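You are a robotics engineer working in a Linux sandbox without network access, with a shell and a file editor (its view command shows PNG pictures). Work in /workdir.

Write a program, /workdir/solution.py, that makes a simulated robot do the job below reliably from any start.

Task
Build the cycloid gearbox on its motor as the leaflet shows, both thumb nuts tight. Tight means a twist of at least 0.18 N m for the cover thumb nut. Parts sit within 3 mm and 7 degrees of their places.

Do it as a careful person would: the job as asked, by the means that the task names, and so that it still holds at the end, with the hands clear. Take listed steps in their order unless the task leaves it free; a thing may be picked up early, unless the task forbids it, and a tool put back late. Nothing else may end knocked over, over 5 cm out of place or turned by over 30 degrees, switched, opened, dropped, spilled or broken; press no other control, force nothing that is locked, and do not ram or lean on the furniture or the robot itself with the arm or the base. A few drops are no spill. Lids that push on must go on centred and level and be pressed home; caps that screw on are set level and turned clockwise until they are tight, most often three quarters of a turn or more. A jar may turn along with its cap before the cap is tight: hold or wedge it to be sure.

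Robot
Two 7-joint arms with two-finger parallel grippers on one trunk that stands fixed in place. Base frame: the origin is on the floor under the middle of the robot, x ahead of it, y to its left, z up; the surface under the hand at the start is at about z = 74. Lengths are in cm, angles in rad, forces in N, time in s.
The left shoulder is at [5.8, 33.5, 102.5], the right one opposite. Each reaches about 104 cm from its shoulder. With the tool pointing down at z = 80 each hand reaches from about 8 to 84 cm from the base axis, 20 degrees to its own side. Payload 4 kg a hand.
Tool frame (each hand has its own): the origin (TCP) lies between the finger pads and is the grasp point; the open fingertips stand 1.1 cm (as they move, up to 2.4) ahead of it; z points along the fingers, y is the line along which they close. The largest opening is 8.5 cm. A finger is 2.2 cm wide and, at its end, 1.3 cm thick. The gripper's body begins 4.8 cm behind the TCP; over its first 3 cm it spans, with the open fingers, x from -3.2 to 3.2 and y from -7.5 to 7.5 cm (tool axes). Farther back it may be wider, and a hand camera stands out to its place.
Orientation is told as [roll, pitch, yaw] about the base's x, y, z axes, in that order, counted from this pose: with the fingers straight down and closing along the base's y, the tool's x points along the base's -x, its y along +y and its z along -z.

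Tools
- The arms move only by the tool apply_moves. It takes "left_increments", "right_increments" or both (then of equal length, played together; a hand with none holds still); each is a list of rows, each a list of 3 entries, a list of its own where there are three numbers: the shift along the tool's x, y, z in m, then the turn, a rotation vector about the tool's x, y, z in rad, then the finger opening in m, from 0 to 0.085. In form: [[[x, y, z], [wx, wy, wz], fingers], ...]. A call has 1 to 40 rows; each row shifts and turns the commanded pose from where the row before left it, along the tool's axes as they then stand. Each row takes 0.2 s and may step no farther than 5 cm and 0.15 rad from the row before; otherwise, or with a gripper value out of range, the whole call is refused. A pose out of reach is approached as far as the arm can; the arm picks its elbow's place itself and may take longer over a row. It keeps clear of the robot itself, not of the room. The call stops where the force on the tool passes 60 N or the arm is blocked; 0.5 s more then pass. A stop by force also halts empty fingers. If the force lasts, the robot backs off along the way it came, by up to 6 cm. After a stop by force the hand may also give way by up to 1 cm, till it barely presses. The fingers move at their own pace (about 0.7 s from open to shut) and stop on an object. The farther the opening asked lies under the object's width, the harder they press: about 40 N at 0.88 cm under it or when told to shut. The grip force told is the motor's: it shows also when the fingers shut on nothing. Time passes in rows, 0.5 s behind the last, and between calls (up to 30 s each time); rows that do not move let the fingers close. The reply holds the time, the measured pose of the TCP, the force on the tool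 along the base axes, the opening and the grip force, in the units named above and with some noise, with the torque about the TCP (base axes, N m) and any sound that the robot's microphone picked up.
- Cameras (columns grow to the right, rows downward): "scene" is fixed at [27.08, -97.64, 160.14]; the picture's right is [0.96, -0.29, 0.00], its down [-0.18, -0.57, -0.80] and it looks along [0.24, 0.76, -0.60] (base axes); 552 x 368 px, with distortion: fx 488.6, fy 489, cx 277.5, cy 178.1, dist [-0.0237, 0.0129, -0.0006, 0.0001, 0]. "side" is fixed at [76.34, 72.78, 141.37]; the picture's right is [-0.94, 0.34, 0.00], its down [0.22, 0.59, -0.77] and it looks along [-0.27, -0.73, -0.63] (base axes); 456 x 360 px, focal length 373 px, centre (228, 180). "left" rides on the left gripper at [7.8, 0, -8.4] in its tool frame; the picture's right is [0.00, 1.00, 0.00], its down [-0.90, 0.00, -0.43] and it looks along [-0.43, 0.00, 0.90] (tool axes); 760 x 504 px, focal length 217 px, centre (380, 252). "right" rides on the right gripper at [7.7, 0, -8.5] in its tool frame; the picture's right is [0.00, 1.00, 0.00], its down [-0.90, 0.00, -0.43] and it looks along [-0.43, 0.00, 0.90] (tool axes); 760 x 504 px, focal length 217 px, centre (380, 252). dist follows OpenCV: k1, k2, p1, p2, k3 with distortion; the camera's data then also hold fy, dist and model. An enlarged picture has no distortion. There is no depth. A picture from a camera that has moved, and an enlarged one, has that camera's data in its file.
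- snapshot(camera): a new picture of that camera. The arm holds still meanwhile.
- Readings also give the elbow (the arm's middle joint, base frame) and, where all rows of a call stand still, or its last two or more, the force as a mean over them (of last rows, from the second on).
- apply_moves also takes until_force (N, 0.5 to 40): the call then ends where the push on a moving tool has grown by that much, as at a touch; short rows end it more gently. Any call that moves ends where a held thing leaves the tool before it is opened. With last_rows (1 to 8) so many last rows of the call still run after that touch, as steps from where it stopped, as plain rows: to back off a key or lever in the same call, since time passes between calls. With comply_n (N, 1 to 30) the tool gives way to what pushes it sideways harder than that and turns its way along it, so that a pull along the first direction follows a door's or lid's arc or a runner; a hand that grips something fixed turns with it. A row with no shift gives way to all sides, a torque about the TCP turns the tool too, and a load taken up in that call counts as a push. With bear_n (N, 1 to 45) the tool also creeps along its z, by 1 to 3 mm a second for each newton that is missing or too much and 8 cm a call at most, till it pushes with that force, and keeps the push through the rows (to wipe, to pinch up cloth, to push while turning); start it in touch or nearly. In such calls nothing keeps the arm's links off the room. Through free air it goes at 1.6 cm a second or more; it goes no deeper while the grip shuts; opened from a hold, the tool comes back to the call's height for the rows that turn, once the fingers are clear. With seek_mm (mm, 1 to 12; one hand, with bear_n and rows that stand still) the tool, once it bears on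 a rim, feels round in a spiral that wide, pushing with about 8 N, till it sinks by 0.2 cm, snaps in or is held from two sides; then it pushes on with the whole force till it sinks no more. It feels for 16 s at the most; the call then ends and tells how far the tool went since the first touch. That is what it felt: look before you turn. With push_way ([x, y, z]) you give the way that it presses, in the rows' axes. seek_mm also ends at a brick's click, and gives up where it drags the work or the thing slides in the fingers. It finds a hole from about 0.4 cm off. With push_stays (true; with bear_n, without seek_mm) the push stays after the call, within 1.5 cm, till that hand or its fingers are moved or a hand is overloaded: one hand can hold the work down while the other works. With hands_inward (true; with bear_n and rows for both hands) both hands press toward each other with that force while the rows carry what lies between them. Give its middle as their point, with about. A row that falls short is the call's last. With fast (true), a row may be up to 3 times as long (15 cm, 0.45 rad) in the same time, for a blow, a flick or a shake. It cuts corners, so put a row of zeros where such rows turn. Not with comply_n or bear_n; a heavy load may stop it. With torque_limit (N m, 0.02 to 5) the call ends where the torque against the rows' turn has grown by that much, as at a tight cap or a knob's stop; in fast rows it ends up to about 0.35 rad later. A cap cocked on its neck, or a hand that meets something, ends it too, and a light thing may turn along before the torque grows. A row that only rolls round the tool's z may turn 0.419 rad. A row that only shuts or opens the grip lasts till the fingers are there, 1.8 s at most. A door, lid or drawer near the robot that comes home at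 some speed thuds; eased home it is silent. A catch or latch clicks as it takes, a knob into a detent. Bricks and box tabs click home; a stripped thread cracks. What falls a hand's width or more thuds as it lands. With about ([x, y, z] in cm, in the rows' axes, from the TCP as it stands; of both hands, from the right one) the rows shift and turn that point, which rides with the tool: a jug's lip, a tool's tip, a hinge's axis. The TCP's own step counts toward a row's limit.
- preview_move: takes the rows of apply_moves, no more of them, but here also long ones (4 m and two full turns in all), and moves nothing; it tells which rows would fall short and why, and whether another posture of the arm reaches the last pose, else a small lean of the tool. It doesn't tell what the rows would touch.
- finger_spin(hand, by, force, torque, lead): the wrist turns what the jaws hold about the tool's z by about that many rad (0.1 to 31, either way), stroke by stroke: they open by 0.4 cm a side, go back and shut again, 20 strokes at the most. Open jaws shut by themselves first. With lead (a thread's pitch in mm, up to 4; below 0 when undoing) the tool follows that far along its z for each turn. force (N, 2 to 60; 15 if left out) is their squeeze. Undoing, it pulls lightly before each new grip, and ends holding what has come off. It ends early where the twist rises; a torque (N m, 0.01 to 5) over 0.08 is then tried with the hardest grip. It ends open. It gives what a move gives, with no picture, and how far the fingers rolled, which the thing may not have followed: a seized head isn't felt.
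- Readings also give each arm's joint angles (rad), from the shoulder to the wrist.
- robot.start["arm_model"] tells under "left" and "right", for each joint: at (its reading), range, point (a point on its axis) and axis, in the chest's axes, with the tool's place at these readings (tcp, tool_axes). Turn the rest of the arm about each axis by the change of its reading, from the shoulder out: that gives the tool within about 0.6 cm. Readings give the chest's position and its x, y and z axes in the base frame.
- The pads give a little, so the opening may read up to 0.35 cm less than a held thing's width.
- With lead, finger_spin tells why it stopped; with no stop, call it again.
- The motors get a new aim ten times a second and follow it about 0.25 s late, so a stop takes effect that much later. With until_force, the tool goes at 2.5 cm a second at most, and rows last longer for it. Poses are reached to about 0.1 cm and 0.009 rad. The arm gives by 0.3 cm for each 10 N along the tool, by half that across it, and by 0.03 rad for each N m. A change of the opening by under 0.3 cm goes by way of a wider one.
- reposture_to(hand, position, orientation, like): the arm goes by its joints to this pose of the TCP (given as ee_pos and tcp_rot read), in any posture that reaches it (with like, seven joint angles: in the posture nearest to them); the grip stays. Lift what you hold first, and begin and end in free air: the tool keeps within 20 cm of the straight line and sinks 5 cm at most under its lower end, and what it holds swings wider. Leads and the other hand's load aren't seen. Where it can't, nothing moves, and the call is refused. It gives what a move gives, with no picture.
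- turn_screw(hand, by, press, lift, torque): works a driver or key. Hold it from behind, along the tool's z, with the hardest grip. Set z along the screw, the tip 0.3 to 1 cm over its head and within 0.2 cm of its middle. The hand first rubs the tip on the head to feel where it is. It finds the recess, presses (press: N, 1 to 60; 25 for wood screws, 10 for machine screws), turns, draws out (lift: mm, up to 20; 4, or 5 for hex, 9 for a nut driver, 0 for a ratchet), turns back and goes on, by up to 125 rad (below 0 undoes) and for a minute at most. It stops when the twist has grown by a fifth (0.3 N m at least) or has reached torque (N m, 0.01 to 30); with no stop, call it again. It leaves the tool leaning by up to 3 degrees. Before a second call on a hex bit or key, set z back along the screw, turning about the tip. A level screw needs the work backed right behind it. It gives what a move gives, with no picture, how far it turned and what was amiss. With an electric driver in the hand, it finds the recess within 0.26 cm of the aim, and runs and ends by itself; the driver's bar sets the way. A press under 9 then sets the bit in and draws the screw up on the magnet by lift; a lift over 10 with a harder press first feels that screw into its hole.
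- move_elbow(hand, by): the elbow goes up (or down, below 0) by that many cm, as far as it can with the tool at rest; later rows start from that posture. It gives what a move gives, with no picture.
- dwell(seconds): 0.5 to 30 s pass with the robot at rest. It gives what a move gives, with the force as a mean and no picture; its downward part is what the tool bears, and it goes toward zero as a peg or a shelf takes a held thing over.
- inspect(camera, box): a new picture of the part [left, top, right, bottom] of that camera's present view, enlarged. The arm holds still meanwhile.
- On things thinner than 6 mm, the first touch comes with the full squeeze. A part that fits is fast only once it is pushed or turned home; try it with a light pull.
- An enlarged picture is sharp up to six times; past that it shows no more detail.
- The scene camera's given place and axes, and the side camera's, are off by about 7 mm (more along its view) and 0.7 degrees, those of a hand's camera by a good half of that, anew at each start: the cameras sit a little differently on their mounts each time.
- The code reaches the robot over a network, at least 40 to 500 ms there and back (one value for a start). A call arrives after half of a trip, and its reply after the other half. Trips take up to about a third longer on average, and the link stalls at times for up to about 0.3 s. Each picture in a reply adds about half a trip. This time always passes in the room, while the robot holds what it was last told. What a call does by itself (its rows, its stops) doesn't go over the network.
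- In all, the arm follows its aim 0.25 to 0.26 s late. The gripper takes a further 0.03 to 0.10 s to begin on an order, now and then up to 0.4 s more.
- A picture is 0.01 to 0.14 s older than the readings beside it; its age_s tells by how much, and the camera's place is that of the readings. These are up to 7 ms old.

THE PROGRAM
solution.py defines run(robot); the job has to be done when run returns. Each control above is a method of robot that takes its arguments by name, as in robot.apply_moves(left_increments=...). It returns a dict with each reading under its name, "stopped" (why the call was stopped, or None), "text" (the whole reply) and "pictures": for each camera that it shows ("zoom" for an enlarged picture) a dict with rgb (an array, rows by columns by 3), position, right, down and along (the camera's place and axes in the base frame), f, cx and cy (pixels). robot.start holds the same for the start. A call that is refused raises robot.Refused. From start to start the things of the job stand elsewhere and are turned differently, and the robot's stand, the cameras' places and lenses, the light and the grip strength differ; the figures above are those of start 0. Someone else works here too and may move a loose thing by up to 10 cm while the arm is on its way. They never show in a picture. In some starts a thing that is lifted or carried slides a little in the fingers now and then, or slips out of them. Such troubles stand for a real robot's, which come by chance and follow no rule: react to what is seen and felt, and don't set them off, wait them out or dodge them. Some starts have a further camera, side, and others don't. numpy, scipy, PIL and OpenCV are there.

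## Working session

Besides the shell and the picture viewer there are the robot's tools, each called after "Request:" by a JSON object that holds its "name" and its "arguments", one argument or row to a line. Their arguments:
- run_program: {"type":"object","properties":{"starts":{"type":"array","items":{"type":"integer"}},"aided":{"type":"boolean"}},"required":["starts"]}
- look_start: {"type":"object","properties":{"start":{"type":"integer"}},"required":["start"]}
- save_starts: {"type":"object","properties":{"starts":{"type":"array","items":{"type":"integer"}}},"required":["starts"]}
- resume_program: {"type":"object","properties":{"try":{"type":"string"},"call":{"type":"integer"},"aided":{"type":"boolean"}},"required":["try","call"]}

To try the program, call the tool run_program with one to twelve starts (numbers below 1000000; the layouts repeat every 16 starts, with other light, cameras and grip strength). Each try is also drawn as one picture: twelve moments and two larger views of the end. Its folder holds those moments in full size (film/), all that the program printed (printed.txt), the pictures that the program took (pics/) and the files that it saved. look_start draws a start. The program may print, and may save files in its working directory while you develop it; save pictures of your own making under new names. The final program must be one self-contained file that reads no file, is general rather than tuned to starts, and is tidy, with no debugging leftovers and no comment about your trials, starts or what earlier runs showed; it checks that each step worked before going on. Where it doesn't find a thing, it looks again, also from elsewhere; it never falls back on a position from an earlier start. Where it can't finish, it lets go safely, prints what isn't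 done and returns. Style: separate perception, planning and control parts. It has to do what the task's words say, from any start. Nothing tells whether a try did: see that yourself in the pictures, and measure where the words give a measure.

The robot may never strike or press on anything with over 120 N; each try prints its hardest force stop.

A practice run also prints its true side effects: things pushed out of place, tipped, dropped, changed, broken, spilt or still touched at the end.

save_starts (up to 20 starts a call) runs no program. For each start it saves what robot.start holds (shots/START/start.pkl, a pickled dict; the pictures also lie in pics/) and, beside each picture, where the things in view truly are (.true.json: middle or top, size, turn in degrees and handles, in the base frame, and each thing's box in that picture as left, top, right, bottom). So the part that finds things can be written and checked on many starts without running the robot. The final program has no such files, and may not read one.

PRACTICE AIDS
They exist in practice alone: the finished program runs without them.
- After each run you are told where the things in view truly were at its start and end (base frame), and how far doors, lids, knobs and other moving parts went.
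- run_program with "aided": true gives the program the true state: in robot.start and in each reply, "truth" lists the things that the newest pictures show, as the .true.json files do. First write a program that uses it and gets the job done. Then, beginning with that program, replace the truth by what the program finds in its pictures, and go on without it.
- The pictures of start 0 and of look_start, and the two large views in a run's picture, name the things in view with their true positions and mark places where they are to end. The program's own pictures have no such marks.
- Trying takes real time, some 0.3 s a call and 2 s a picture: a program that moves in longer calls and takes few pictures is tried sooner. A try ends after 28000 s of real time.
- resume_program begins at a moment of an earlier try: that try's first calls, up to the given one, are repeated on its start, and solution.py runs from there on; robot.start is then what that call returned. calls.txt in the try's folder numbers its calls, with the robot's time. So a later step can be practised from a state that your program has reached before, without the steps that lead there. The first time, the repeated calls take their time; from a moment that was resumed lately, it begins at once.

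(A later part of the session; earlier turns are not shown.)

```bash
cd /workdir && ./mk.sh probe_drop.py && cat src/g_control.py src/e_reach.py
```

```text
# ======================================================================================
# Control: one hand's moves, grip and camera
# ======================================================================================

LEFT_THE_TOOL = "left the tool"
HOVER = 4.0
NUT_TORQUE = 0.3


class Unfinished(Exception):
    """The job cannot go on."""


class Trouble(Exception):
    """A step did not work; the job decides whether to try it again."""


class Lost(Trouble):
    """A thing is not where it should be."""

    def __init__(self, thing, how):
        super().__init__(f"the {thing.kind.name} {how}")
        self.thing = thing


class Hand:
    def __init__(self, robot, side):
        self.robot, self.side = robot, side
        self.reach = Reach(side, robot.start)
        self.take_in(robot.start)
        self.aim = self.tool
        self.grip = min(self.opening, 8.5)
        lens = robot.start["pictures"][side]
        self.lens = {key: lens[key] for key in ("f", "cx", "cy")}
        self.size = np.array(lens["rgb"].shape[1::-1])
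        self.camera_on_tool = inverse(self.tool) @ stated_camera(lens)
        self.mount = np.zeros(6)
        self.housing = self.wood_tone = None
        self.held = self.hold = None

    def take_in(self, reply):
        self.reply = reply  # DBG
        rotation = Rotation.from_euler("xyz", reply[self.side + "_tcp_rot"]).as_matrix()
        self.tool = pose(reply[self.side + "_ee_pos"], rotation @ FINGERS_DOWN)
        self.force = np.array(reply[self.side + "_contact_force"], float)
        self.opening = reply[self.side + "_opening"]
        self.last_joint = reply[self.side + "_joint angles"][6]
        return reply

    def ask(self, control, **arguments):
        try:
            return getattr(self.robot, control)(**arguments)
        except self.robot.Refused as refusal:
            self.aim = self.tool
            raise Trouble(f"{control} was refused: {refusal}") from None

    def call(self, control, **arguments):
        """Uses a control that moves the hand by itself."""
        reply = self.take_in(self.ask(control, hand=self.side, **arguments))
        self.aim = self.tool
        return reply

    def grips(self, thing):
        return abs(self.opening - thing.width) < 0.55

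    def play(self, poses, grip=None, **options):
        """Sends the hand through `poses`, a row each; gives why it stopped, or None."""
        self.grip = self.grip if grip is None else float(np.clip(grip, 0, 8.5))
        for first in range(0, len(poses), 40):
            rows, start = [], self.tool
            for target in poses[first:first + 40]:
                step = inverse(self.aim) @ target
                rows.append([(step[:3, 3] / 100).tolist(), turn_vector(step[:3, :3]).tolist(), self.grip / 100])
                self.aim = target
            reply = self.take_in(self.ask("apply_moves", **{self.side + "_increments": rows}, **options))
            if reply["stopped"] and 'as much as was asked' not in reply["stopped"]: log('STOP', reply["stopped"], self.opening, self.tool[:3, 3])  # DBG
            if 'sound' in reply['text'] or 'heard' in reply['text']: log('SOUND', reply['text'][-200:])  # DBG
            if reply["stopped"] and "until_force" in options and distance(self.aim, self.tool) < 0.3:
                self.aim = raised(self.aim, self.tool[2, 3] - self.aim[2, 3])
            elif reply["stopped"]:
                self.aim = self.tool
            if self.held and (not self.grips(self.held) or LEFT_THE_TOOL in (reply["stopped"] or "")):
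                lost, self.held = self.held, None
                lost.frame = shifted(self.part, (start - self.tool)[:3, 3] / 2)
                raise Lost(lost, "has slipped out of the fingers")
            if reply["stopped"]:
                return reply["stopped"]
        return None

    def path(self, targets, pace, turn_pace=0.14):
        """Rows to each of `targets` in turn."""
        by_joint = self.reach.middle_yaw(self.aim) - self.reach.sign * self.last_joint
        poses, yaw = [], by_joint + wrap(tool_angles(self.aim)[0] - by_joint)
        for start, end in zip([self.aim, *targets], targets):
            leg, yaw = self.reach.between(start, end, yaw, pace, turn_pace)
            poses += leg
        return poses

    def error(self, target):
        return norm(target[:3, 3] - self.tool[:3, 3]), norm(turn_vector(target[:3, :3] @ self.tool[:3, :3].T))

    def move(self, *targets, grip=None, pace=4.5):
        """Moves through free air, and lets the arm come to rest."""
        for limits in ((0.35, 0.015), (0.8, 0.05)):
            stop = self.play(self.path(targets, pace) + 3 * [targets[-1]], grip)
            if stop and LEFT_THE_TOOL not in stop:
                raise Trouble(f"the {self.side} hand was stopped: {stop}")
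            shift, angle = self.error(targets[-1])
            log('    moved', (self.tool - self.aim)[:3, 3], round(angle, 3))  # DBG
            self.aim = self.tool
            if shift < limits[0] and angle < limits[1]:
                return
            targets = targets if stop else targets[-1:]
        raise Trouble(f"the {self.side} hand fell {shift:.1f} cm and {angle:.2f} rad short")

    def settle(self, target):
        """The joints creep for a while after a move, so it corrects them till the hand stays at `target`."""
        for _ in range(3):
            self.move(target, pace=0.7)
            if distance(self.tool, target) < 0.06:
                return

    def trim(self, target, within=0.07, tries=4):
        """Corrects the last fraction of a millimetre."""
        for _ in range(tries):
            miss = target[:3, 3] - self.tool[:3, 3]
            if norm(miss[:2]) < within and abs(miss[2]) < 0.1:
                break
            self.play([shifted(self.aim, 0.7 * miss)])

    def lower(self, target, force, pace=0.5):
        """Moves gently until it is there or touches something; tells whether it touched."""
        return self.play(self.path([target], pace), until_force=force) is not None

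    @property
    def part(self):
        """The pose of what it holds."""
        return self.tool @ inverse(self.hold)

    def tap(self, target, start, end, force=3):
        """Rises to `start` over `target`, and comes down gently to `end` or till it touches."""
        above = raised(target, start)
        depths = np.cumsum(np.r_[5 * [0.12], 30 * [0.3]])
        rows = [raised(self.aim, above[2, 3] - self.aim[2, 3]), above, above]
        rows += [raised(above, -depth) for depth in depths[depths < start - end]] + [raised(target, end)]
        self.play(rows, until_force=force)
        self.aim = shifted(self.aim, (self.tool - self.aim)[:3, 3] * [0.45, 0.45, 0])

    def points(self, opening):
        """The gripper and what it holds, in the tool's frame."""
        load = [carry(inverse(self.hold), self.held.kind.skin[0])] if self.held else []
        return np.vstack([gripper_points(round(opening, 1)), gripper_points(round(self.opening, 1))] + load)

    def set_grip(self, opening):
        self.play([self.aim], opening)

    def view_from(self, tool):
        """The camera's whole view, without a picture, with the hand at `tool`."""
        camera = tool @ self.camera_on_tool
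        picture = dict(self.lens, rgb=np.empty((*self.size[::-1], 0)), position=camera[:3, 3],
                       right=camera[:3, 0], down=camera[:3, 1], along=camera[:3, 2])
        return View(picture, self.mount, tool)

    def picture(self, middle, zoom):
        half = self.size / (2 * zoom)
        middle = np.clip(middle, half, self.size - half)
        box = [float(edge) for edge in (*(middle - half), *(middle + half))]
        picture = self.ask("inspect", camera=self.side, box=box)["pictures"]["zoom"]
        return View(picture, self.mount, stated_camera(picture) @ inverse(self.camera_on_tool))

    def look(self, points):
        """An enlarged picture that just holds `points`."""
        pixels = self.view_from(self.tool).project(np.reshape(points, (-1, 3)))
        low, high = pixels.min(0), pixels.max(0)
        zoom = np.clip(np.min(self.size / np.maximum(high - low, 1)), 1, 6)
        return self.picture((low + high) / 2, zoom)

    def let_go(self, opening):
        self.held = None
        self.set_grip(opening)

    def lift(self):
        self.move(self.reach.drawn_in(raised(self.aim, HOVER)), pace=1.5)

    def check_hold(self):
        """Measures how the part sits in the fingers."""
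        kind, frame = self.held.kind, self.part
        view = self.look(carry(frame, kind.surround(0.6)))
        score, found = fit_in_hand(view, kind, frame, self.opening)
        d = lambda f: np.r_[self.tool[:3, :3].T @ (f[:3, 3] - frame[:3, 3]), self.tool[:3, :3].T @ turn_vector(f[:3, :3] @ frame[:3, :3].T)]  # DBG
        log('hold', view.n, f'{score:.2f}', d(found), self.opening, 'abs', carry(inverse(self.tool), found[:3, 3]))  # DBG
        dbg_held(self, found)  # DBG
        slide = (found - frame)[:3, 3] @ self.tool[:3, 0]
        if score < 0.45 or abs(slide) > 0.3 or lean_of(inverse(frame) @ found) > 0.045:
            raise Trouble(f"the {kind.name} has slid in the fingers")
        self.hold = inverse(found) @ self.tool


# ======================================================================================
# Control: putting a part in by feel
# ======================================================================================

def feed(hand, seat, level, middle):
    """Taps the part down, a little elsewhere each time, till it has gone in.

    The cover has to meet two studs at once, so it is also tried a little turned."""
    kind, finder = hand.held.kind, HoleFinder(middle, hand.tool[:3, 0])
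    force, twist = 8 if kind in CAMS else 3, 0.0
    for count in range(20):
        if kind is COVER and level > 1 and count % 4 == 0:
            finder, twist = HoleFinder(middle, hand.tool[:3, 0]), (0, -0.007, 0.007, -0.014, 0.014)[count // 4]
        aim = shifted(seat, finder.next_aim()) @ upright((0, 0, 0), twist) @ hand.hold
        hand.tap(aim, level + 0.3, 0 if kind is BEARING else -0.3, force)
        stop = hand.part[:3, 3] - seat[:3, 3]
        log('  tap', (aim @ inverse(hand.hold))[:2, 3] - seat[:2, 3], stop, hand.force, turn_vector(hand.part[:3, :3] @ seat[:3, :3].T))  # DBG
        if stop[2] < (0.4 if kind is ROLLER else 0.15):
            return
        if stop[2] < level - 0.4:
            finder, level = HoleFinder(stop, hand.tool[:3, 0]), stop[2]
            force = force if kind is ROLLER else 8
        finder.note(stop, hand.force)
        level = max(stop[2] for stop in finder.stops)
    raise Trouble(f"the {kind.name} does not go in")


def feed_roller(hand, seat, level):
    """Lowers a roller well clear of the discs, since a push on them turns the cams, and then finds its hole."""
    outward = unit((seat - hand.housing)[:3, 3] * [1, 1, 0])
    beside = shifted(seat, 0.25 * outward) @ hand.hold
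    hand.move(raised(beside, level + 0.5), pace=0.7)
    if not hand.lower(raised(beside, ROLLER_DEPTH + 0.45), 3, 0.35):
        level = ROLLER_DEPTH
        hand.settle(raised(shifted(beside, -0.1 * outward), level + 0.4))
    feed(hand, seat, level, 0.04 * outward)


def work_loose(hand):
    """Turns a disc to and fro while drawing it off its cam, so that the cam is not drawn along."""
    start = hand.aim @ inverse(hand.hold)
    hand.play([raised(start, 0.04 * row) @ upright((0, 0, 0), 0.14 * np.sin(row * np.pi / 2)) @ hand.hold
               for row in range(1, 33)])


def start_nut(hand, seat, level):
    """Sets a nut on its stud, till a light pull no longer lifts it."""
    finder = HoleFinder(np.zeros(3), hand.tool[:3, 0])
    for _ in range(20):
        hand.tap(shifted(seat, finder.next_aim()) @ hand.hold, level + 0.35, 0.0)
        finder.note(hand.part[:3, 3] - seat[:3, 3], hand.force)
        level = max(stop[2] for stop in finder.stops)
        log('  tap', finder.stops[-1], hand.force)  # DBG
        if hand.lower(raised(hand.aim, 0.45), 4, 0.15):
            hand.held = None
            return
    raise Trouble("the thumb nut does not take the thread")


def tighten(hand, seat):
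    """Runs a nut down its stud; it is tight once the twist has been reached twice with the nut at the cover."""
    grasp, height, tight = seat @ hand.hold, 0.55, 0
    for _ in range(12):
        reply = hand.call("finger_spin", by=0.6 * TAU if tight else 2.5 * TAU, force=15, torque=NUT_TORQUE, lead=1.0)
        hand.grip = hand.opening
        log('  spin', hand.part[:3, 3] - seat[:3, 3], reply['stopped'], reply['text'].split('fingers rolled')[1][:24].split())  # DBG
        height = max(0.0, height - 0.1 * reply["fingers rolled"] / TAU)
        tight += height < 0.25 and "torque asked for" in (reply["stopped"] or "")
        if tight == 2:
            return
        hand.move(shifted(hand.aim, seat[:3, 3] + (height + (grasp - seat)[2, 3]) * UP - hand.aim[:3, 3]))
    raise Unfinished("a thumb nut does not come tight")


# ======================================================================================
# Planning: what an arm reaches, and where the hand has room
# ======================================================================================

SIDES = {"right": -1, "left": 1}
WRIST_TO_TCP = 31.0
ARM_SPAN = 71.3


def tool_pose(position, yaw=0.0, tilt=(0, 0, 0)):
    """Fingers down, turned by `yaw` about the vertical, then tilted by the turn vector `tilt`."""
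    return pose(position, turn(tilt) @ turn(yaw * UP) @ FINGERS_DOWN)


def tool_angles(tool):
    axis = np.cross(-UP, tool[:3, 2])
    tilt = unit(axis) * np.arccos(np.clip(-tool[2, 2], -1, 1))
    return yaw_of(turn(-tilt) @ tool[:3, :3] @ FINGERS_DOWN), tilt


def tilt_toward(direction, angle):
    """The tilt that makes the fingers point toward the level `direction`."""
    return angle * unit(np.cross(direction, UP))


class Reach:
    """The poses that one arm can take with its elbow up."""

    def __init__(self, side, start):
        self.sign = SIDES[side]
        chest = pose(start["chest position"], np.array(start["chest axes"]).T)
        self.shoulder = carry(chest, start["arm_model"][side]["point"][1])

    def wrist(self, tool):
        return tool[:3, 3] - WRIST_TO_TCP * tool[:3, 2] - self.shoulder

    def bearing(self, point):
        return np.arctan2(*(point - self.shoulder)[1::-1])

    def middle_yaw(self, tool):
        """The hand's yaw with the last joint in the middle of its range."""
        return np.arctan2(*self.wrist(tool)[1::-1]) + self.sign * 3.0

    def roll(self, tool):
        """About how far the last joint is from the middle of its range."""
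        return wrap(tool_angles(tool)[0] - self.middle_yaw(tool))

    def allows(self, tool, roll_limit=2.65):
        wrist = self.wrist(tool)
        span = norm(wrist)
        if not 30 < span < ARM_SPAN or abs(self.roll(tool)) > roll_limit:
            return False
        sag = np.arccos(np.clip((span ** 2 + 31.4 ** 2 - 42.1 ** 2) / (2 * span * 31.4), -1, 1))
        forearm = turn(sag * unit(np.cross(UP, wrist))) @ unit(wrist)
        return forearm @ tool[:3, 2] > np.cos(1.85)

    def drawn_in(self, tool):
        """`tool`, drawn toward the shoulder as far as it must be to lie within reach."""
        wrist = self.wrist(tool)
        excess = norm(wrist[:2]) - np.sqrt(max((ARM_SPAN - 0.1) ** 2 - wrist[2] ** 2, 1.0))
        return shifted(tool, -max(0.0, excess) * unit(wrist * [1, 1, 0]))

    def vantages(self, point, spot, rolls=(0.0,), lean=(0, 0, 0)):
        """Poses within reach that have `point` at `spot` of the tool's frame; the least tilted first."""
        bearing = self.bearing(point)
        for tilt, roll in itertools.product(np.arange(0, 0.8, 0.05), rolls):
            tool = tool_pose((0, 0, 0), bearing + 3.0 * self.sign + roll, lean + tilt_toward(heading(bearing), tilt))
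            tool = shifted(tool, point - carry(tool, spot))
            if self.allows(tool):
                yield tool

    def between(self, start, end, yaw, pace, turn_pace=0.14):
        """Poses from `start`, where the hand's yaw is `yaw`, to `end`; and its yaw there.

        The hand rolls the way round that the last joint has room for."""
        tilt, (new_yaw, new_tilt) = tool_angles(start)[1], tool_angles(end)
        if abs(wrap(new_yaw - yaw)) < 0.2:
            new_yaw = yaw + wrap(new_yaw - yaw)
        else:
            new_yaw = self.middle_yaw(end) + self.roll(end)
        shift = end[:3, 3] - start[:3, 3]
        swing = np.hypot(new_yaw - yaw, norm(new_tilt - tilt)) * (1 + 0.3 * max(norm(tilt), norm(new_tilt)))
        count = max(1, int(np.ceil(max(norm(shift) / pace, swing / turn_pace))))
        return [tool_pose(start[:3, 3] + part * shift, yaw + part * (new_yaw - yaw), tilt + part * (new_tilt - tilt))
                for part in np.arange(1, count + 1) / count], new_yaw
```

Request:
{"name": "run_program", "arguments": {
  "starts": [33,36],
  "aided": true
}}

```text
start 33: the program ran to its end; ended at 1686 s after 767 calls; force stops 0; side effects: none; picture: runs/037_start33/film.png
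truly, at the start (base frame, cm): yellow cam middle [51.0, -11.7, 74.6], turned 139.0 degrees; orange lobed disc middle [71.5, 15.8, 74.5], turned 155.0 degrees; green cam middle [77.4, -2.2, 74.6], turned -152.0 degrees; blue lobed disc middle [60.5, 15.9, 74.5], turned 8.0 degrees; ring roller middle [53.1, -30.5, 76.9], turned -89.0 degrees; ring roller middle [53.2, -34.7, 76.9], turned -89.0 degrees; ring roller middle [53.3, -38.9, 76.9], turned -89.0 degrees; ring roller middle [53.4, -43.1, 76.9], turned -89.0 degrees; ring roller middle [58.1, -30.4, 76.9], turned -89.0 degrees; ring roller middle [58.2, -34.6, 76.9], turned -89.0 degrees; ring roller middle [58.3, -38.8, 76.9], turned -89.0 degrees; ring roller middle [58.4, -43.0, 76.9], turned -89.0 degrees; output flange middle [73.2, 32.6, 76.9], turned 92.0 degrees; ball bearing middle [59.9, 4.3, 74.5], turned -154.0 degrees; gearbox cover middle [73.3, -35.3, 74.9], turned -128.0 degrees; cover thumb nut middle [83.4, 0.2, 74.7], turned -132.0 degrees
truly, at the end (base frame, cm): yellow cam middle [55.7, 3.1, 74.6], turned -150.0 degrees; orange lobed disc middle [71.5, 15.8, 74.5], turned 154.0 degrees; green cam middle [52.7, -22.4, 74.6], turned -149.0 degrees; blue lobed disc middle [60.5, 15.9, 74.5], turned 8.0 degrees; ring roller middle [53.1, -30.5, 76.9], turned -89.0 degrees; ring roller middle [53.2, -34.7, 76.9], turned -89.0 degrees; ring roller middle [53.3, -38.8, 76.9], turned -89.0 degrees; ring roller middle [53.4, -43.0, 76.9], turned -89.0 degrees; ring roller middle [61.5, 3.0, 76.3], turned -172.0 degrees; ring roller middle [58.2, -34.5, 76.9], turned -89.0 degrees; ring roller middle [58.3, -38.7, 76.9], turned -89.0 degrees; ring roller middle [58.4, -42.9, 76.9], turned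 -89.0 degrees; output flange middle [66.2, -26.9, 76.9], turned -67.0 degrees; ball bearing middle [63.1, -51.0, 74.5], turned 125.0 degrees; gearbox cover middle [73.3, -35.3, 74.9], turned -128.0 degrees; cover thumb nut middle [70.1, -48.3, 74.7], turned 10.0 degrees

start 36: the program ran to its end; ended at 1836 s after 794 calls; force stops 0; side effects: none; picture: runs/037_start36/film.png
truly, at the start (base frame, cm): yellow cam middle [73.2, -4.5, 74.6], turned 26.0 degrees; orange lobed disc middle [51.5, -14.8, 74.5], turned -118.0 degrees; green cam middle [69.9, -22.8, 74.6], turned -50.0 degrees; blue lobed disc middle [61.1, 18.8, 74.5], turned 134.0 degrees; ring roller middle [51.5, -23.6, 76.9], turned -89.0 degrees; ring roller middle [51.5, -27.8, 76.9], turned -89.0 degrees; ring roller middle [51.6, -32.0, 76.9], turned -89.0 degrees; ring roller middle [51.7, -36.2, 76.9], turned -89.0 degrees; ring roller middle [56.5, -23.6, 76.9], turned -89.0 degrees; ring roller middle [56.5, -27.8, 76.9], turned -89.0 degrees; ring roller middle [56.6, -32.0, 76.9], turned -89.0 degrees; ring roller middle [56.7, -36.2, 76.9], turned -89.0 degrees; output flange middle [63.7, 3.5, 76.9], turned -47.0 degrees; ball bearing middle [54.8, -0.5, 74.5], turned 8.0 degrees; gearbox cover middle [79.2, -35.3, 74.9], turned 18.0 degrees; cover thumb nut middle [74.0, 27.0, 74.7], turned -35.0 degrees
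truly, at the end (base frame, cm): yellow cam middle [50.9, -1.5, 74.6], turned -136.0 degrees; orange lobed disc middle [51.5, -14.8, 74.5], turned -118.0 degrees; green cam middle [52.6, 9.1, 74.6], turned 75.0 degrees; blue lobed disc middle [61.1, 18.8, 74.5], turned 134.0 degrees; ring roller middle [51.5, -23.6, 76.9], turned -89.0 degrees; ring roller middle [51.5, -27.8, 76.9], turned -89.0 degrees; ring roller middle [51.6, -32.0, 76.9], turned -89.0 degrees; ring roller middle [51.7, -36.2, 76.9], turned -89.0 degrees; ring roller middle [56.4, -23.6, 76.9], turned -80.0 degrees; ring roller middle [56.5, -27.8, 76.9], turned -89.0 degrees; ring roller middle [56.6, -32.0, 76.9], turned -89.0 degrees; ring roller middle [56.7, -36.2, 76.9], turned -89.0 degrees; output flange middle [71.9, -27.1, 76.9], turned 33.0 degrees; ball bearing middle [69.5, 24.1, 74.5], turned -42.0 degrees; gearbox cover middle [79.2, -35.3, 74.9], turned 18.0 degrees; cover thumb nut middle [61.4, 2.9, 74.7], turned -140.0 degrees
```

```bash
cd /workdir; for s in 33 36; do echo "--- $s"; grep -E "DROP|RECOVERED|FAILED|TROUBLE|locate|Trace" runs/037_start$s/log.txt | cut -c1-200; done
```

```text
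--- 33
[50] TROUBLE the green cam is not where it was [76.76 -2.46 80.89] 3.42
[60] locate [25, 26, 27] green cam at [69.8  1.6 76.2] 0.77 (array([69.65,  1.86, 74.51]), 0) true [([69.8, 1.8, 74.6], 0)]
[78] == DROP 0 green cam [ 78.104 -17.102  79.233] 1.03
[80] TROUBLE the green cam was dropped [ 78.09 -17.13  79.31] 4.41
[90] locate [31, 32, 33] green cam at [ 85.7 -13.1  76.2] 0.67 (array([ 85.89, -13.03,  75.11]), 102) true [([86.0, -13.1, 75.2], 103)]
[105] == RECOVERED 0 green cam
[128] == DROP 1 flange [ 78.945 -20.888  80.389] 0.5
[130] TROUBLE the flange was dropped [ 78.89 -20.91  80.49] 3.84
[140] locate [38, 39, 40] flange at [ 82.2 -20.2  76.2] 0.71 (array([ 82.12, -20.22,  76.81]), 0) true [([82.2, -20.2, 76.9], 0)]
[159] == RECOVERED 1 flange
[171] == DROP 2 yellow cam [68.437 12.8   81.523] 0.92
[173] TROUBLE the yellow cam was dropped [68.5  12.76 81.52] 4.39
[184] locate [45, 46, 47] yellow cam at [69.7 14.7 76.2] 0.72 (array([69.71, 14.72, 75.34]), 0) true [([69.7, 14.7, 75.6], 0)]
[202] == RECOVERED 2 yellow cam
[214] == DROP 3 bearing [62.632  7.773 80.883] 0.98
[216] TROUBLE the bearing was dropped [62.7   7.73 80.92] 5.77
[226] locate [52, 53, 54] bearing at [66.3  9.9 76.2] 0.83 (array([66.41,  9.94, 74.41]), 0) true [([66.5, 9.9, 74.5], 0)]
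[245] == RECOVERED 3 bearing
[258] == DROP 4 green cam [68.022 11.695 81.555] 0.96
[260] TROUBLE the green cam was dropped [68.08 11.76 81.52] 4.39
[271] locate [59, 60, 61] green cam at [71.5  6.2 76.2] 0.73 (array([71.55,  6.02, 75.14]), 102) true [([71.6, 6.0, 75.2], 103)]
[289] == RECOVERED 4 green cam
[301] == DROP 5 flange [ 71.238 -28.624  80.743] 0.67
[303] TROUBLE the flange was dropped [ 71.22 -28.73  80.84] 3.82
[313] locate [65, 66, 67] flange at [ 75.5 -27.5  76.2] 0.74 (array([ 75.4 , -27.51,  76.81]), 0) true [([75.5, -27.5, 76.9], 0)]
[319] == RECOVERED 5 flange
[347] == DROP 6 thumb nut [ 68.129 -29.167  81.117] 0.94
[349] TROUBLE the thumb nut was dropped [ 68.14 -29.23  81.05] 5.01
[359] locate [72, 73, 74] thumb nut at [ 78.  -28.3  76.2] 0.68 (array([ 78.05, -28.53,  74.66]), 0) true [([78.2, -28.6, 75.2], 158)]
[393] == RECOVERED 6 thumb nut
[405] == DROP 7 yellow cam [75.422  9.067 79.542] 0.92
[407] TROUBLE the yellow cam was dropped [75.39  9.08 79.6 ] 4.46
[417] locate [80, 81, 82] yellow cam at [81.2 13.7 76.2] 0.72 (array([81.45, 13.94, 75.09]), 25) true [([81.6, 13.9, 74.6], 180)]
[424] TROUBLE the yellow cam has slipped out of the fingers [80.57 13.99 78.82] 0.99
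[434] locate [84, 85, 86] yellow cam at [82.8 14.4 76.2] 0.86 (array([83.04, 14.36, 74.59]), 177) true [([83.0, 14.4, 74.6], 180)]
[447] TROUBLE the yellow cam may have rolled [55.16  9.25 80.77] 3.88
[459] locate [88, 89, 90] yellow cam at [55.  11.6 76.2] 0.70 (array([55.01, 11.69, 75.14]), 102) true [([55.0, 11.7, 75.2], 103)]
[476] == RECOVERED 7 yellow cam
[489] == DROP 8 bearing [ 78.319 -24.504  81.752] 0.86
[491] TROUBLE the bearing was dropped [ 78.33 -24.38  81.88] 5.69
[501] locate [94, 95, 96] bearing at [ 83.8 -22.5  76.2] 0.83 (array([ 84.05, -22.44,  74.41]), 0) true [([84.2, -22.4, 74.5], 0)]
[520] == RECOVERED 8 bearing
[533] == DROP 9 flange [ 75.512 -16.807  80.376] 0.97
[535] TROUBLE the flange was dropped [ 75.52 -16.86  80.44] 3.86
[545] locate [101, 102, 103] flange at [ 78.6 -13.2  76.2] 0.71 (array([ 78.53, -13.28,  76.81]), 0) true [([78.6, -13.3, 76.9], 0)]
[561] == RECOVERED 9 flange
[572] == DROP 10 roller [ 77.699 -11.48   81.493] 0.83
[574] TROUBLE the roller was dropped [ 77.61 -11.59  81.56] 3.18
[584] locate [108, 109, 110] roller at [ 77.4 -12.   76.2] 0.59 (array([ 77.49, -12.01,  74.41]), 90) true [([77.6, -12.0, 74.5], 90)]
[593] TROUBLE the roller may have rolled [66.25  4.23 80.6 ] 2.3
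[603] locate [112, 113, 114] roller at [65.6  4.3 76.2] 0.58 (array([65.67,  4.13, 74.41]), 90) true [([65.8, 4.2, 74.5], 90)]
[620] == RECOVERED 10 roller
[631] == DROP 11 green cam [ 66.991 -32.266  79.668] 0.96
[633] TROUBLE the green cam was dropped [ 67.18 -32.04  79.55] 4.38
[643] locate [118, 119, 120] green cam at [ 72.  -18.   76.2] 0.69 (array([ 71.95, -17.63,  75.11]), 102) true [([72.1, -17.7, 75.2], 103)]
[654] TROUBLE the green cam may have rolled [ 52.04 -22.14  80.85] 3.37
[664] locate [122, 123, 124] green cam at [ 52.5 -22.5  76.2] 0.68 (array([ 52.45, -22.59,  75.11]), 102) true [([52.5, -22.6, 75.2], 101)]
[684] == RECOVERED 11 green cam
[695] == DROP 12 flange [ 78.408 -35.689  79.925] 0.96
[697] TROUBLE the flange was dropped [ 78.38 -35.61  80.02] 3.85
[707] locate [128, 129, 130] flange at [ 77.9 -35.4  76.2] 0.69 (array([ 78.54, -35.63,  76.07]), 102) true [([78.7, -35.6, 76.1], 102)]
[724] == RECOVERED 12 flange
[735] == DROP 13 yellow cam [ 77.57  -12.799  82.878] 0.87
[737] TROUBLE the yellow cam was dropped [ 77.66 -12.75  82.88] 4.35
[747] locate [134, 135, 136] yellow cam at [ 79.5 -10.1  76.2] 0.77 (array([79.67, -9.95, 74.51]), 0) true [([79.8, -10.0, 74.6], 0)]
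[763] == RECOVERED 13 yellow cam
--- 36
[57] == DROP 0 green cam [ 69.241 -28.631  82.343] 1.01
[59] TROUBLE the green cam was dropped [ 69.3  -28.72  82.25] 4.41
[69] locate [25, 26, 27] green cam at [ 68.6 -29.3  76.2] 0.61 (array([ 68.59, -29.51,  74.51]), 0) true [([68.3, -29.5, 74.6], 180)]
[71] TROUBLE the green cam is not where it was [ 68.74 -29.57  80.64] 3.34
[82] locate [30, 31, 32] green cam at [ 68.5 -29.4  76.2] 0.83 (array([ 68.42, -29.39,  74.67]), 180) true [([68.3, -29.5, 74.6], 180)]
[93] TROUBLE the green cam may have rolled [ 66.66 -28.22  80.71] 3.91
[104] locate [34, 35, 36] green cam at [ 66.2 -30.1  76.2] 0.70 (array([ 66.19, -30.06,  75.11]), 102) true [([66.1, -30.1, 75.2], 103)]
[121] == RECOVERED 0 green cam
[133] == DROP 1 flange [68.798  6.628 80.432] 0.57
[135] TROUBLE the flange was dropped [68.88  6.55 80.47] 3.81
[145] locate [40, 41, 42] flange at [70.  10.1 76.2] 0.73 (array([70.05, 10.12, 76.81]), 0) true [([69.9, 10.1, 76.9], 0)]
[164] == RECOVERED 1 flange
[188] == DROP 2 yellow cam [ 74.138 -17.623  80.278] 0.88
[190] TROUBLE the yellow cam was dropped [ 74.02 -17.62  80.38] 4.39
[200] locate [48, 49, 50] yellow cam at [ 80.5 -13.   76.2] 0.67 (array([ 80.7 , -12.78,  75.14]), 25) true [([80.5, -12.9, 74.6], 180)]
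[204] TROUBLE the yellow cam did not come between the fingers [ 80.65 -12.78  77.42] 0.91
[214] locate [52, 53, 54] yellow cam at [ 79.6 -17.7  76.2] 0.83 (array([ 79.7 , -17.82,  74.6 ]), 178) true [([79.6, -17.9, 74.6], 180)]
[226] TROUBLE the yellow cam may have rolled [52.43  4.28 80.73] 3.89
[238] locate [56, 57, 58] yellow cam at [52.3  5.8 76.3] 0.70 (array([52.24,  5.81, 75.16]), 102) true [([52.2, 5.9, 75.2], 101)]
[258] == RECOVERED 2 yellow cam
[271] == FAILED 3 bearing the bearing has slipped out of the fingers
[282] == DROP 4 green cam [ 81.378 -21.742  81.861] 1.03
[284] TROUBLE the green cam was dropped [ 81.31 -21.76  81.94] 4.37
[294] locate [63, 64, 65] green cam at [ 84.5 -16.3  76.2] 0.69 (array([ 84.79, -16.14,  75.07]), 24) true [([84.6, -16.2, 74.6], 180)]
[306] TROUBLE the green cam is not where it was [ 71.93 -25.52  80.52] 3.46
[316] locate [68, 69, 70] green cam at [ 72.1 -25.5  76.2] 0.83 (array([ 72.  , -25.54,  74.62]), 179) true [([71.9, -25.6, 74.6], 180)]
[327] TROUBLE the green cam may have rolled [ 70.48 -26.85  80.69] 3.86
[337] locate [72, 73, 74] green cam at [ 70.9 -28.5  76.2] 0.68 (array([ 70.8 , -28.49,  75.11]), 102) true [([70.7, -28.5, 75.2], 103)]
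[353] == RECOVERED 4 green cam
[365] == DROP 5 flange [ 81.735 -18.633  80.003] 0.99
[367] TROUBLE the flange was dropped [ 81.48 -18.62  80.1 ] 3.8
[377] locate [78, 79, 80] flange at [ 85.5 -13.9  76.2] 0.72 (array([ 85.51, -13.93,  76.81]), 0) true [([85.4, -14.0, 76.9], 0)]
[397] == RECOVERED 5 flange
[423] == DROP 6 thumb nut [ 79.01  -14.723  80.55 ] 1.04
[425] TROUBLE the thumb nut was dropped [ 79.   -14.89  80.75] 4.95
[435] locate [86, 87, 88] thumb nut at [ 80.2 -16.1  76.2] 0.72 (array([ 80.33, -16.16,  74.66]), 0) true [([74.0, 27.0, 74.7], 0)]
[446] TROUBLE the thumb nut may have rolled [ 69.54 -41.74  80.69] 4.01
[456] locate [91, 92, 93] thumb nut at [ 69.1 -43.5  76.2] 0.67 (array([ 69.05, -43.41,  75.31]), 90) true [([74.0, 27.0, 74.7], 0)]
[488] == RECOVERED 6 thumb nut
[501] == DROP 7 yellow cam [ 76.139 -35.25   81.01 ] 1.03
[503] TROUBLE the yellow cam was dropped [ 76.07 -35.32  80.71] 4.41
[513] locate [98, 99, 100] yellow cam at [ 72.7 -44.8  76.2] 0.69 (array([ 72.59, -45.07,  75.11]), 102) true [([72.5, -45.1, 75.2], 103)]
[524] TROUBLE the yellow cam may have rolled [ 71.04 -50.14  81.27] 2.39
[534] locate [102, 103, 104] yellow cam at [ 70.4 -51.1  76.2] 0.73 (array([ 70.39, -51.22,  75.11]), 102) true [([70.3, -51.2, 75.2], 103)]
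[551] == RECOVERED 7 yellow cam
[563] == DROP 9 flange [ 81.238 -21.863  80.46 ] 0.97
[565] TROUBLE the flange was dropped [ 81.21 -21.86  80.51] 3.8
[576] locate [108, 109, 110] flange at [ 76.1 -26.2  76.2] 0.66 (array([ 76.38, -26.21,  75.92]), 114) true [([76.3, -26.2, 75.9], 114)]
[595] == RECOVERED 9 flange
[608] == FAILED 10 roller the roller has slipped out of the fingers
[619] == DROP 11 green cam [66.715 11.207 81.248] 0.96
[621] TROUBLE the green cam was dropped [67.02 11.1  81.33] 4.41
[631] locate [115, 116, 117] green cam at [71.9 11.8 76.2] 0.69 (array([72.15, 11.95, 75.11]), 24) true [([72.0, 11.8, 74.6], 180)]
[638] TROUBLE the green cam did not come between the fingers [72.35 12.74 77.43] 0.92
[648] locate [119, 120, 121] green cam at [72.  11.2 76.3] 0.84 (array([71.95, 11.17, 74.63]), 179) true [([71.9, 11.2, 74.6], 180)]
[661] TROUBLE the green cam may have rolled [51.64 10.38 80.87] 3.93
[671] locate [123, 124, 125] green cam at [51.5  8.3 76.2] 0.69 (array([51.47,  8.19, 75.11]), 102) true [([51.4, 8.1, 75.2], 103)]
[687] == RECOVERED 11 green cam
[700] == DROP 12 flange [ 73.662 -31.067  82.358] 0.87
[702] TROUBLE the flange was dropped [ 73.61 -30.98  82.33] 3.87
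[713] locate [129, 130, 131] flange at [ 75.8 -28.8  76.2] 0.73 (array([ 75.77, -28.74,  76.81]), 0) true [([75.7, -28.8, 76.9], 0)]
[720] == RECOVERED 12 flange
[735] == DROP 13 yellow cam [64.316  8.666 81.355] 0.94
[737] TROUBLE the yellow cam was dropped [64.31  8.47 81.12] 4.4
[748] locate [135, 136, 137] yellow cam at [67.5 15.2 76.2] 0.83 (array([67.41, 15.35, 74.63]), 180) true [([67.4, 15.4, 74.6], 180)]
[758] TROUBLE the yellow cam may have rolled [51.63  0.09 80.76] 3.87
[768] locate [139, 140, 141] yellow cam at [50.7 -1.4 76.2] 0.73 (array([50.68, -1.41, 75.11]), 102) true [([50.6, -1.5, 75.2], 103)]
[790] == RECOVERED 13 yellow cam
```

```bash
cd /workdir && cat src/d_survey.py; cat t42.py t40.py
```

```text
# ======================================================================================
# Perception: finding the things on the bench
# ======================================================================================

HUES = {"green": (-0.98, -0.2), "yellow": (0.04, -1.0), "orange": (0.92, -0.39), "red": (0.94, 0.35),
        "grey": (-0.47, 0.88)}
CLUTTER_SLOPE = 3.5


def has_hue(chroma, colour):
    """Against the wood, blue is a vivid grey."""
    colour = colour if colour in HUES else "grey"
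    hue = (chroma @ np.array(list(HUES.values()), np.float32).T).argmax(-1)
    return (hue == list(HUES).index(colour)) & (norm(chroma) > (0.115 if colour == "grey" else 0.2))


class TopView(View):
    """A view as its camera would take it looking straight down, with colours told from the wood's."""

    def __init__(self, view, table, grain=0.1, wood_tone=None, span=42):
        size = np.array(view.rgb.shape[1::-1])
        corners = view.on_level(np.array([[0, 0], [1, 0], [0, 1], [1, 1]]) * size, table)[:, :2]
        low, high = np.maximum(corners.min(0), view.eye[:2] - span), np.minimum(corners.max(0), view.eye[:2] + span)
        x, y = np.meshgrid(np.arange(low[0], high[0], grain), np.arange(high[1], low[1], -grain))
        ground = np.dstack([x, y, np.full_like(x, table)])
        pixels = view.project(ground)
        shrink = max(view.cm_per_pixel(ground[len(x) // 2, x.shape[1] // 2]), 1e-3) / grain
        super().__init__(dict(rgb=sample(cv2.GaussianBlur(view.rgb, (0, 0), max(0.1, 0.4 / shrink - 0.3)), pixels),
                              f=(view.eye[2] - table) / grain, cx=(view.eye[0] - low[0]) / grain + 0.5,
                              cy=(high[1] - view.eye[1]) / grain + 0.5, position=view.eye,
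                              right=[1, 0, 0], down=[0, -1, 0], along=[0, 0, -1]))
        self.table, self.grain, self.valid = table, grain, view.shows(pixels)
        self.wood_tone = self.commonest_tone() if wood_tone is None else wood_tone
        self.colours = self.tones - self.wood_tone
        self.wood = self.valid & (norm(self.colours[..., 1:]) < 0.115) & (self.colours[..., 0] > -0.8)

    def commonest_tone(self):
        seen = self.tones[self.valid][::7]
        tone = np.median(seen, 0)
        for _ in range(3):
            tone = np.median(seen[np.argsort(norm((seen - tone)[:, 1:]))[:len(seen) // 2]], 0)
        return tone

    def shows(self, pixels, border=2):
        spots = np.clip(np.round(pixels).astype(int), 0, np.array(self.valid.shape[::-1]) - 1)
        return super().shows(pixels, border) & self.valid[spots[..., 1], spots[..., 0]]

    def patches(self, without=()):
        """Each patch that is not wood, nor one of the things in `without`."""
        patches, chroma, covered = [], self.colours[..., 1:], np.zeros(self.valid.shape, np.uint8)
        for thing in without:
            pixels = self.project(carry(thing.frame, thing.kind.skin[0]))
            cv2.fillConvexPoly(covered, cv2.convexHull(np.round(pixels).astype(np.int32)), 1)
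        free = self.valid & (cv2.dilate(covered, np.ones((9, 9))) == 0)
        for colour in HUES:
            mask = free & has_hue(chroma, colour)
            _, labels, boxes, middles = cv2.connectedComponentsWithStats(mask.astype(np.uint8))
            for label in np.flatnonzero(boxes[1:, 4] * self.grain ** 2 > 0.15) + 1:
                left, top, width, height, area = boxes[label]
                window = np.s_[max(0, top - 9):top + height + 9, max(0, left - 9):left + width + 9]
                inside = (labels[window] == label).astype(np.uint8)
                around = cv2.dilate(inside, np.ones((17, 17))) > cv2.dilate(inside, np.ones((7, 7)))
                vivid = np.percentile(norm(chroma[window][inside > 0]), 80)
                patches.append(Patch("blue" if colour == "grey" and vivid > 0.38 else colour, area * self.grain ** 2,
                                     middles[label], self.grain * max(width, height),
                                     self.wood[window][around].mean() if around.any() else 0.0))
        return patches

    def tint(self, kind, frame):
        """The share of a part's upper faces that show in its colour."""
        points, normals = kind.skin
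        rise = normals @ frame[2, :3]
        chroma = sample(self.colours, self.project(carry(frame, points[rise > rise.max() - 0.15]))[None])[0, :, 1:]
        least, most = {"grey": (0, 0.55), "blue": (0.38, np.inf)}.get(kind.colour, (0, np.inf))
        return np.mean(has_hue(chroma, kind.colour) & (least < norm(chroma)) & (norm(chroma) < most))


Patch = collections.namedtuple("Patch", "colour area middle length wood")
Sighting = collections.namedtuple("Sighting", "score kind frame")
PATCH_AREAS = {YELLOW_CAM: (2.5, 10), GREEN_CAM: (2.5, 10), ORANGE_DISC: (10, 36), BLUE_DISC: (14, 160),
               FLANGE: (12, 45), BEARING: (6, 16), NUT: (3, 11), COVER: (55, 300), HOUSING: (55, 300)}
STRAY_AREAS = {ROLLER: (0.45, 9), **{kind: (least / 3, 1.5 * most) for kind, (least, most) in PATCH_AREAS.items()}}


def sightings(top):
    """Tries the shape of each kind on each patch of its colour and size."""
    found = []
    for patch, (kind, (least, most)) in itertools.product(top.patches(), PATCH_AREAS.items()):
        if patch.colour == kind.colour and least < patch.area < most and patch.wood > 0.25:
            foot = top.table + (PLATE_HEIGHT if kind is HOUSING else 0)
            middle = top.on_level(patch.middle, foot + kind.shape.middle[2]) - kind.shape.middle
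            frames = [upright(middle, yaw) for yaw in kind.yaws(0.3 / kind.radius)]
            radius = 1.2 + max(0.0, patch.length / 2 - 0.7 * kind.radius) * (kind.radius > 2.5)
            found += [Sighting(score, kind, frame) for score, frame in search(top, kind.shape, frames, radius, 0.1)[:1]
                      if score > (0.62 if kind is BEARING else 0.46)]
    return sorted(found, key=lambda sighting: -sighting.score)


def roller_tops(top, height):
    return [top.on_level(patch.middle, height) for patch in top.patches()
            if patch.colour == "grey" and patch.area < 2.0 and patch.wood > 0.6]


def fit_rack(tops, table):
    """The pose of the rack whose slots lie under most of `tops`, and how many slots those are."""
    tops, slots = np.reshape(tops, (-1, 3))[:, :2] @ [1, 1j], RACK_SLOTS[:, :2] @ [1, 1j]
    best = None, 0, 0
    for first, second in itertools.permutations(tops, 2):
        for one, other in ((0, 6), (0, 4), (2, 6)):
            spin = (second - first) / (slots[other] - slots[one])
            if abs(abs(spin) - 1) < 0.08:
                gaps = np.abs((slots - slots[one])[:, None] * spin + first - tops)
                near = gaps.min(1) < 0.8
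                merit = near.sum() - 0.1 * gaps.min(1)[near].sum()
                if merit > best[2]:
                    best = (slots[near], tops[gaps.argmin(1)[near]]), near.sum(), merit
    if best[0] is None:
        return None, 0
    model, seen = best[0]
    yaw = np.angle(np.sum((seen - seen.mean()) * np.conj(model - model.mean())))
    middle = seen.mean() - model.mean() * np.exp(1j * yaw)
    return upright([middle.real, middle.imag, table], yaw), best[1]


def attitudes(kind):
    """Shapes by which a part is told, each with rotations that cover the ways in which it may have come to lie."""
    spins = [0.0] if kind.rests else kind.yaws(0.13)
    rotations = [turn(lean * axis) @ turn(spin * UP) for lean in np.arange(0, kind.most_lean + 0.01, TAU / 32)
                 for axis in ring(1.0, max(1, round(32 * np.sin(lean)))) for spin in spins]
    return [(kind.tumbled, rotations)] + [(kind.shape, [np.eye(3)])] * (kind is ROLLER)


def guess_poses(tops, kind, middle, places):
    """For each attitude of a part, the score and the pose at the best of `places` for its middle."""
    extent, radius = middle + ring(max(kind.radius, kind.height), 8), np.abs(places - middle).max() + 2.0
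    sliders = [Slider(top, top.project(extent), top.grain, radius, top.grain) for top in tops]
    for shape, rotations in attitudes(kind):
        rise = shape.middle - kind.tumbled.middle
        cells = [slider.cells(top.project(places + rise) - top.project(middle + rise))
                 for top, slider in zip(tops, sliders)]
        for rotation in rotations:
            frame = pose(middle - rotation @ kind.tumbled.middle, rotation)
            outlines = [Outline(top, shape, frame) for top in tops]
            total = sum((slider.scores(outline) / max(len(outline.points), 8))[cell]
                        for slider, outline, cell in zip(sliders, outlines, cells))
            yield total.max(), shape, shifted(frame, places[total.argmax()] - middle)


def locate(views, wood_tone, kind, middle, radius, room):
    """The score and the pose of a part that lies any way up, about `middle` and where `room` has space for it.

    A pose in which it rests flat is preferred, and one that accounts for more edges."""
    def credit(frame):
        core = carry(frame, np.outer((0.5 if lean_of(frame) < 0.01 else 0.1, 0.5, 0.9), kind.height * UP))
        return room.could_hold(kind, core[None])[0] * min(1.0, 2 * np.mean([top.tint(kind, frame) for top in tops]))

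    def rated(shape, frame, handicap):
        strengths = np.concatenate([edge_strengths(top, shape, frame) for top in tops])
        score = credit(frame) * strengths.mean()
        return (score - handicap) * len(strengths) ** 0.25, score, frame

    grain = max(0.08, kind.radius / 30)
    across, upward = np.arange(-radius, radius, grain), np.arange(-2.4, 2.5, 2 * grain)
    places = middle + np.stack(np.meshgrid(across, across, upward), -1).reshape(-1, 3)
    places = places[room.could_hold(kind, places[:, None])]
    tops, fits = [TopView(view, middle[2], grain, wood_tone) for view in views], [(0.0, 0.0, None)]
    guesses = guess_poses(tops, kind, middle, places) if len(places) else []
    for _, shape, frame in sorted(guesses, key=lambda guess: -guess[0] * credit(guess[2]))[:10]:
        free = shape is kind.tumbled
        frame = refine(views, shape, frame, np.repeat([0.4, 0.15 * free], 3), (0.25, 0.12, 0.06))[0]
        fits += [rated(shape, frame, 0.08)] if free else []
        fits += [rated(shape, refine(views, shape, flat, (0.3, 0.3, 0, 0, 0, 0.1), (0.12, 0.06))[0], 0.0)
                 for flat in room.rests_near(kind, frame)]
    return max(fits, key=lambda fit: fit[0])[1:]


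class Thing:
    """A part where it lies; `width` is what the fingers span as they take it."""

    def __init__(self, kind, frame):
        self.kind, self.frame, self.width = kind, frame, kind.width


class Bench:
    """What is known of the bench: the housing, the rack, the loose things and the bare wood.

    `bumps` are the poses in which a hand met something unforeseen, `refuted` those in which a close look
    did not find a thing."""

    CELL = 0.5
    GRID = np.dstack(np.meshgrid(np.arange(30, 115, CELL), np.arange(-75, 75, CELL), indexing="ij"))

    def __init__(self):
        self.table = TABLE_HEIGHT
        self.housing = self.rack = None
        self.loose, self.fitted = [], []
        self.bumps, self.refuted = [], []
        self.wood = np.zeros(self.GRID.shape[:2], bool)
        self.clutter = np.zeros(self.GRID.shape[:2], np.float32)
        self.margin = np.zeros(self.GRID.shape[:2], np.float32)

    def take_in(self, tops, but=None):
        """Updates the bench from wide views, for all kinds `but` one."""
        found = sorted((sighting for top in tops for sighting in sightings(top) if sighting.kind is not but),
                       key=lambda sighting: -sighting.score)
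        if self.housing is None:
            self.housing = next((sighting.frame for sighting in found if sighting.kind is HOUSING), None)
        if self.rack is None:
            self.find_rack(tops)
        ground = np.dstack([self.GRID, np.full(self.GRID.shape[:2], self.table)])
        for top in tops:
            pixels = top.project(ground)
            self.wood |= top.shows(pixels) & (sample(top.wood.astype(np.float32), pixels) > 0.99)
        seen = []
        for _, kind, frame in found:
            distinct = all(distance(frame, thing.frame) > kind.radius + 0.5 for thing in seen if thing.kind is kind)
            room = KIT.count(kind) - sum(thing.kind is kind for thing in seen + self.fitted)
            if distinct and room > 0 and (self.housing is None or distance(frame, self.housing) > 5.0):
                seen.append(self.note(kind, frame, seen))
        self.map_surroundings()

    def map_surroundings(self):
        """Works out `margin`, the way to the nearest edge of the wood, and `clutter`, the height that
        foreign things on the bench are taken to have."""
        for thing in self.loose + [Thing(HOUSING, self.housing)] * (self.housing is not None):
            self.wood |= norm(self.GRID - thing.frame[:2, 3]) < thing.kind.radius + 1.0
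        _, labels, boxes, _ = cv2.connectedComponentsWithStats((~self.wood).astype(np.uint8), connectivity=4)
        foreign = ~self.wood & (boxes[:, 2:4].max(1) * self.CELL > 12)[labels]
        bare = cv2.morphologyEx((~foreign).astype(np.uint8), cv2.MORPH_OPEN, np.ones((23, 23)))
        _, labels, boxes, _ = cv2.connectedComponentsWithStats(bare, connectivity=4)
        bare[(boxes[:, 4] * self.CELL ** 2 < 300)[labels]] = 0
        self.margin = self.CELL * cv2.distanceTransform(bare, cv2.DIST_L2, 5)
        if bare.any():
            bench = cv2.fillConvexPoly(np.zeros_like(bare), cv2.convexHull(cv2.findNonZero(bare)), 1)
            depth = self.CELL * cv2.distanceTransform(1 - bare, cv2.DIST_L2, 5)
            self.clutter = CLUTTER_SLOPE * np.maximum(depth - self.CELL, 0) * bench

    def note(self, kind, frame, taken):
        """Files a sighting under the thing that it shows, which may be a new one."""
        others = [thing for thing in self.loose if thing.kind is kind and thing not in taken]
        thing = min(others, key=lambda other: distance(other.frame, frame), default=None)
        unknown = KIT.count(kind) - sum(other.kind is kind for other in self.loose + self.fitted)
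        if thing is None or (unknown > 0 and distance(thing.frame, frame) > 3.0):
            thing = Thing(kind, frame)
            self.loose.append(thing)
        thing.frame = frame
        return thing

    def find_rack(self, tops):
        level = self.table + RACK_FLOOR + ROLLER_LENGTH
        rack, count = max((fit_rack(roller_tops(top, level), self.table) for top in tops), key=lambda fit: fit[1])
        if count >= 6:
            self.rack = rack
            self.loose += [Thing(ROLLER, rack @ pose(slot)) for slot in RACK_SLOTS]

    def things(self, without=None):
        """All that is known to be there, with its pose in the base frame."""
        things = [thing for thing in self.loose if thing is not without]
        things += [Thing(thing.kind, self.housing @ thing.frame) for thing in self.fitted if thing is not without]
        return things + [Thing(HOUSING, self.housing)] * (self.housing is not None)

    def loosen(self, count):
        """Counts the parts last fitted as loose things that lie on the housing."""
        for thing in [self.fitted.pop() for _ in range(count)]:
            self.loose.append(Thing(thing.kind, self.housing @ thing.frame))

    def neighbour_of(self, thing):
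        """The loose thing that crowds `thing` most, if any does."""
        def gap(other):
            return norm(carry(other.frame, other.kind.skin[0]) - carry(thing.frame, thing.kind.tumbled.middle)).min()

        return min((other for other in self.loose if other is not thing and gap(other) < 5.0), key=gap, default=None)

    def floor_of(self, thing):
        """The height on which a thing stands upright, on the bench or in the rack; None if it does not."""
        racked = thing.kind is ROLLER and distance(thing.frame, self.rack) < 8
        floors = self.table + np.array([0, RACK_FLOOR * racked])
        gaps = np.abs(thing.frame[2, 3] - floors)
        return floors[gaps.argmin()] if gaps.min() < 0.35 and lean_of(thing.frame) < 0.08 else None

    def strays(self, top, kind):
        """Where a wide view shows patches of the kind's colour that no known thing accounts for."""
        least, most = STRAY_AREAS[kind]
        places = []
        for patch in top.patches([thing for thing in self.things() if thing.kind.colour == kind.colour]):
            if patch.colour == kind.colour and least < patch.area < most:
                low, high = (top.on_level(patch.middle, self.table + z) for z in (2.3, PLATE_HEIGHT + 2.5))
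                if patch.wood > 0.25 and self.lookup(self.margin, low[None]) > 1:
                    places.append(low)
                if kind.colour != "grey" and norm((high - self.housing[:3, 3])[:2]) < 8:
                    places.append(high)
        return places

    def hiding_places(self):
        """Where a part is hard to tell from afar: on the housing, around its foot and on the rack."""
        return [*carry(self.housing, [(x, 0, 2.5) for x in (0, -4.5, 4.5)]),
                *carry(self.housing, [(x, y, 2.5 - PLATE_HEIGHT) for x in (-6, 0, 6) for y in (-5.5, 5.5)]),
                *carry(self.rack, [(x, 0, 2.5) for x in (0, -6, 6)])]

    def lookup(self, layer, points):
        """What one of the maps holds under points."""
        cells = np.moveaxis((points[..., :2] - self.GRID[0, 0]) / self.CELL, -1, 0)
        return map_coordinates(layer, cells, order=1, mode="nearest")

    def missing(self):
        """The names of what has not been seen."""
        known = collections.Counter(thing.kind for thing in self.loose + self.fitted)
        return [kind.name for kind in collections.Counter(KIT) - known] + [HOUSING.name] * (self.housing is None)


from t40 import *
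K={k.name:k for k in KIT}
def bench_of(f):
    d=pickle.load(open(f,'rb'));b=Bench()
    b.table,b.housing,b.rack=d['table'],d['housing'],d['rack']
    b.loose=[Thing(K[n],f) for n,f in d['loose']];b.fitted=[Thing(K[n],f) for n,f in d['fitted']]
    b.margin=d['margin'].astype(np.float32);b.clutter=d['clutter'].astype(np.float32)
    return b,d
if __name__=='__main__':
    b,d=bench_of('runs/035_start45/loc074.pkl')
    class H: pass
    h=H();h.reach=H();h.reach.shoulder=np.array([5.8,33.5,102.5])
    print(np.array(free_spots(Room(b),COVER,[h],np.array([72,8,74.]))[:8]))
    views=[load('runs/035_start45',n)[0] for n in d['n']]
    for k in range(2):
        s,f=locate(views,d['wood'],COVER,d['middle'],d['radius'],Room(b));print(s,f[:3,3],lean_of(f));b.refuted.append(f)
import pickle,sys,glob,numpy as np,cv2
src=''.join(open(f).read() for f in sorted(glob.glob('src/[a-h]_*.py')))
exec(src)
def log(*a): pass
np.set_printoptions(suppress=True,precision=2,linewidth=160)
def load(d,n):
    p=pickle.load(open(f'{d}/v{n:03d}.pkl','rb'));p['rgb']=cv2.imdecode(p['png'],-1)
    return View(p,p['mount'],p['tool']),p
if __name__=='__main__':
    d='runs/035_start45'
    for n in (73,78,83):
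        w=pickle.load(open(f'{d}/wide{n:03d}.pkl','rb'))
        print(n,[(k,f[:3,3]) for k,f in w['loose']])
    for n in (1,2,3,4,5,6,73,78,83):
        v,p=load(d,n);top=TopView(v,74.0)
        print(n,[(s.kind.name,round(s.score,2),s.frame[:2,3]) for s in sightings(top) if s.kind in(NUT,BEARING,COVER)])
```

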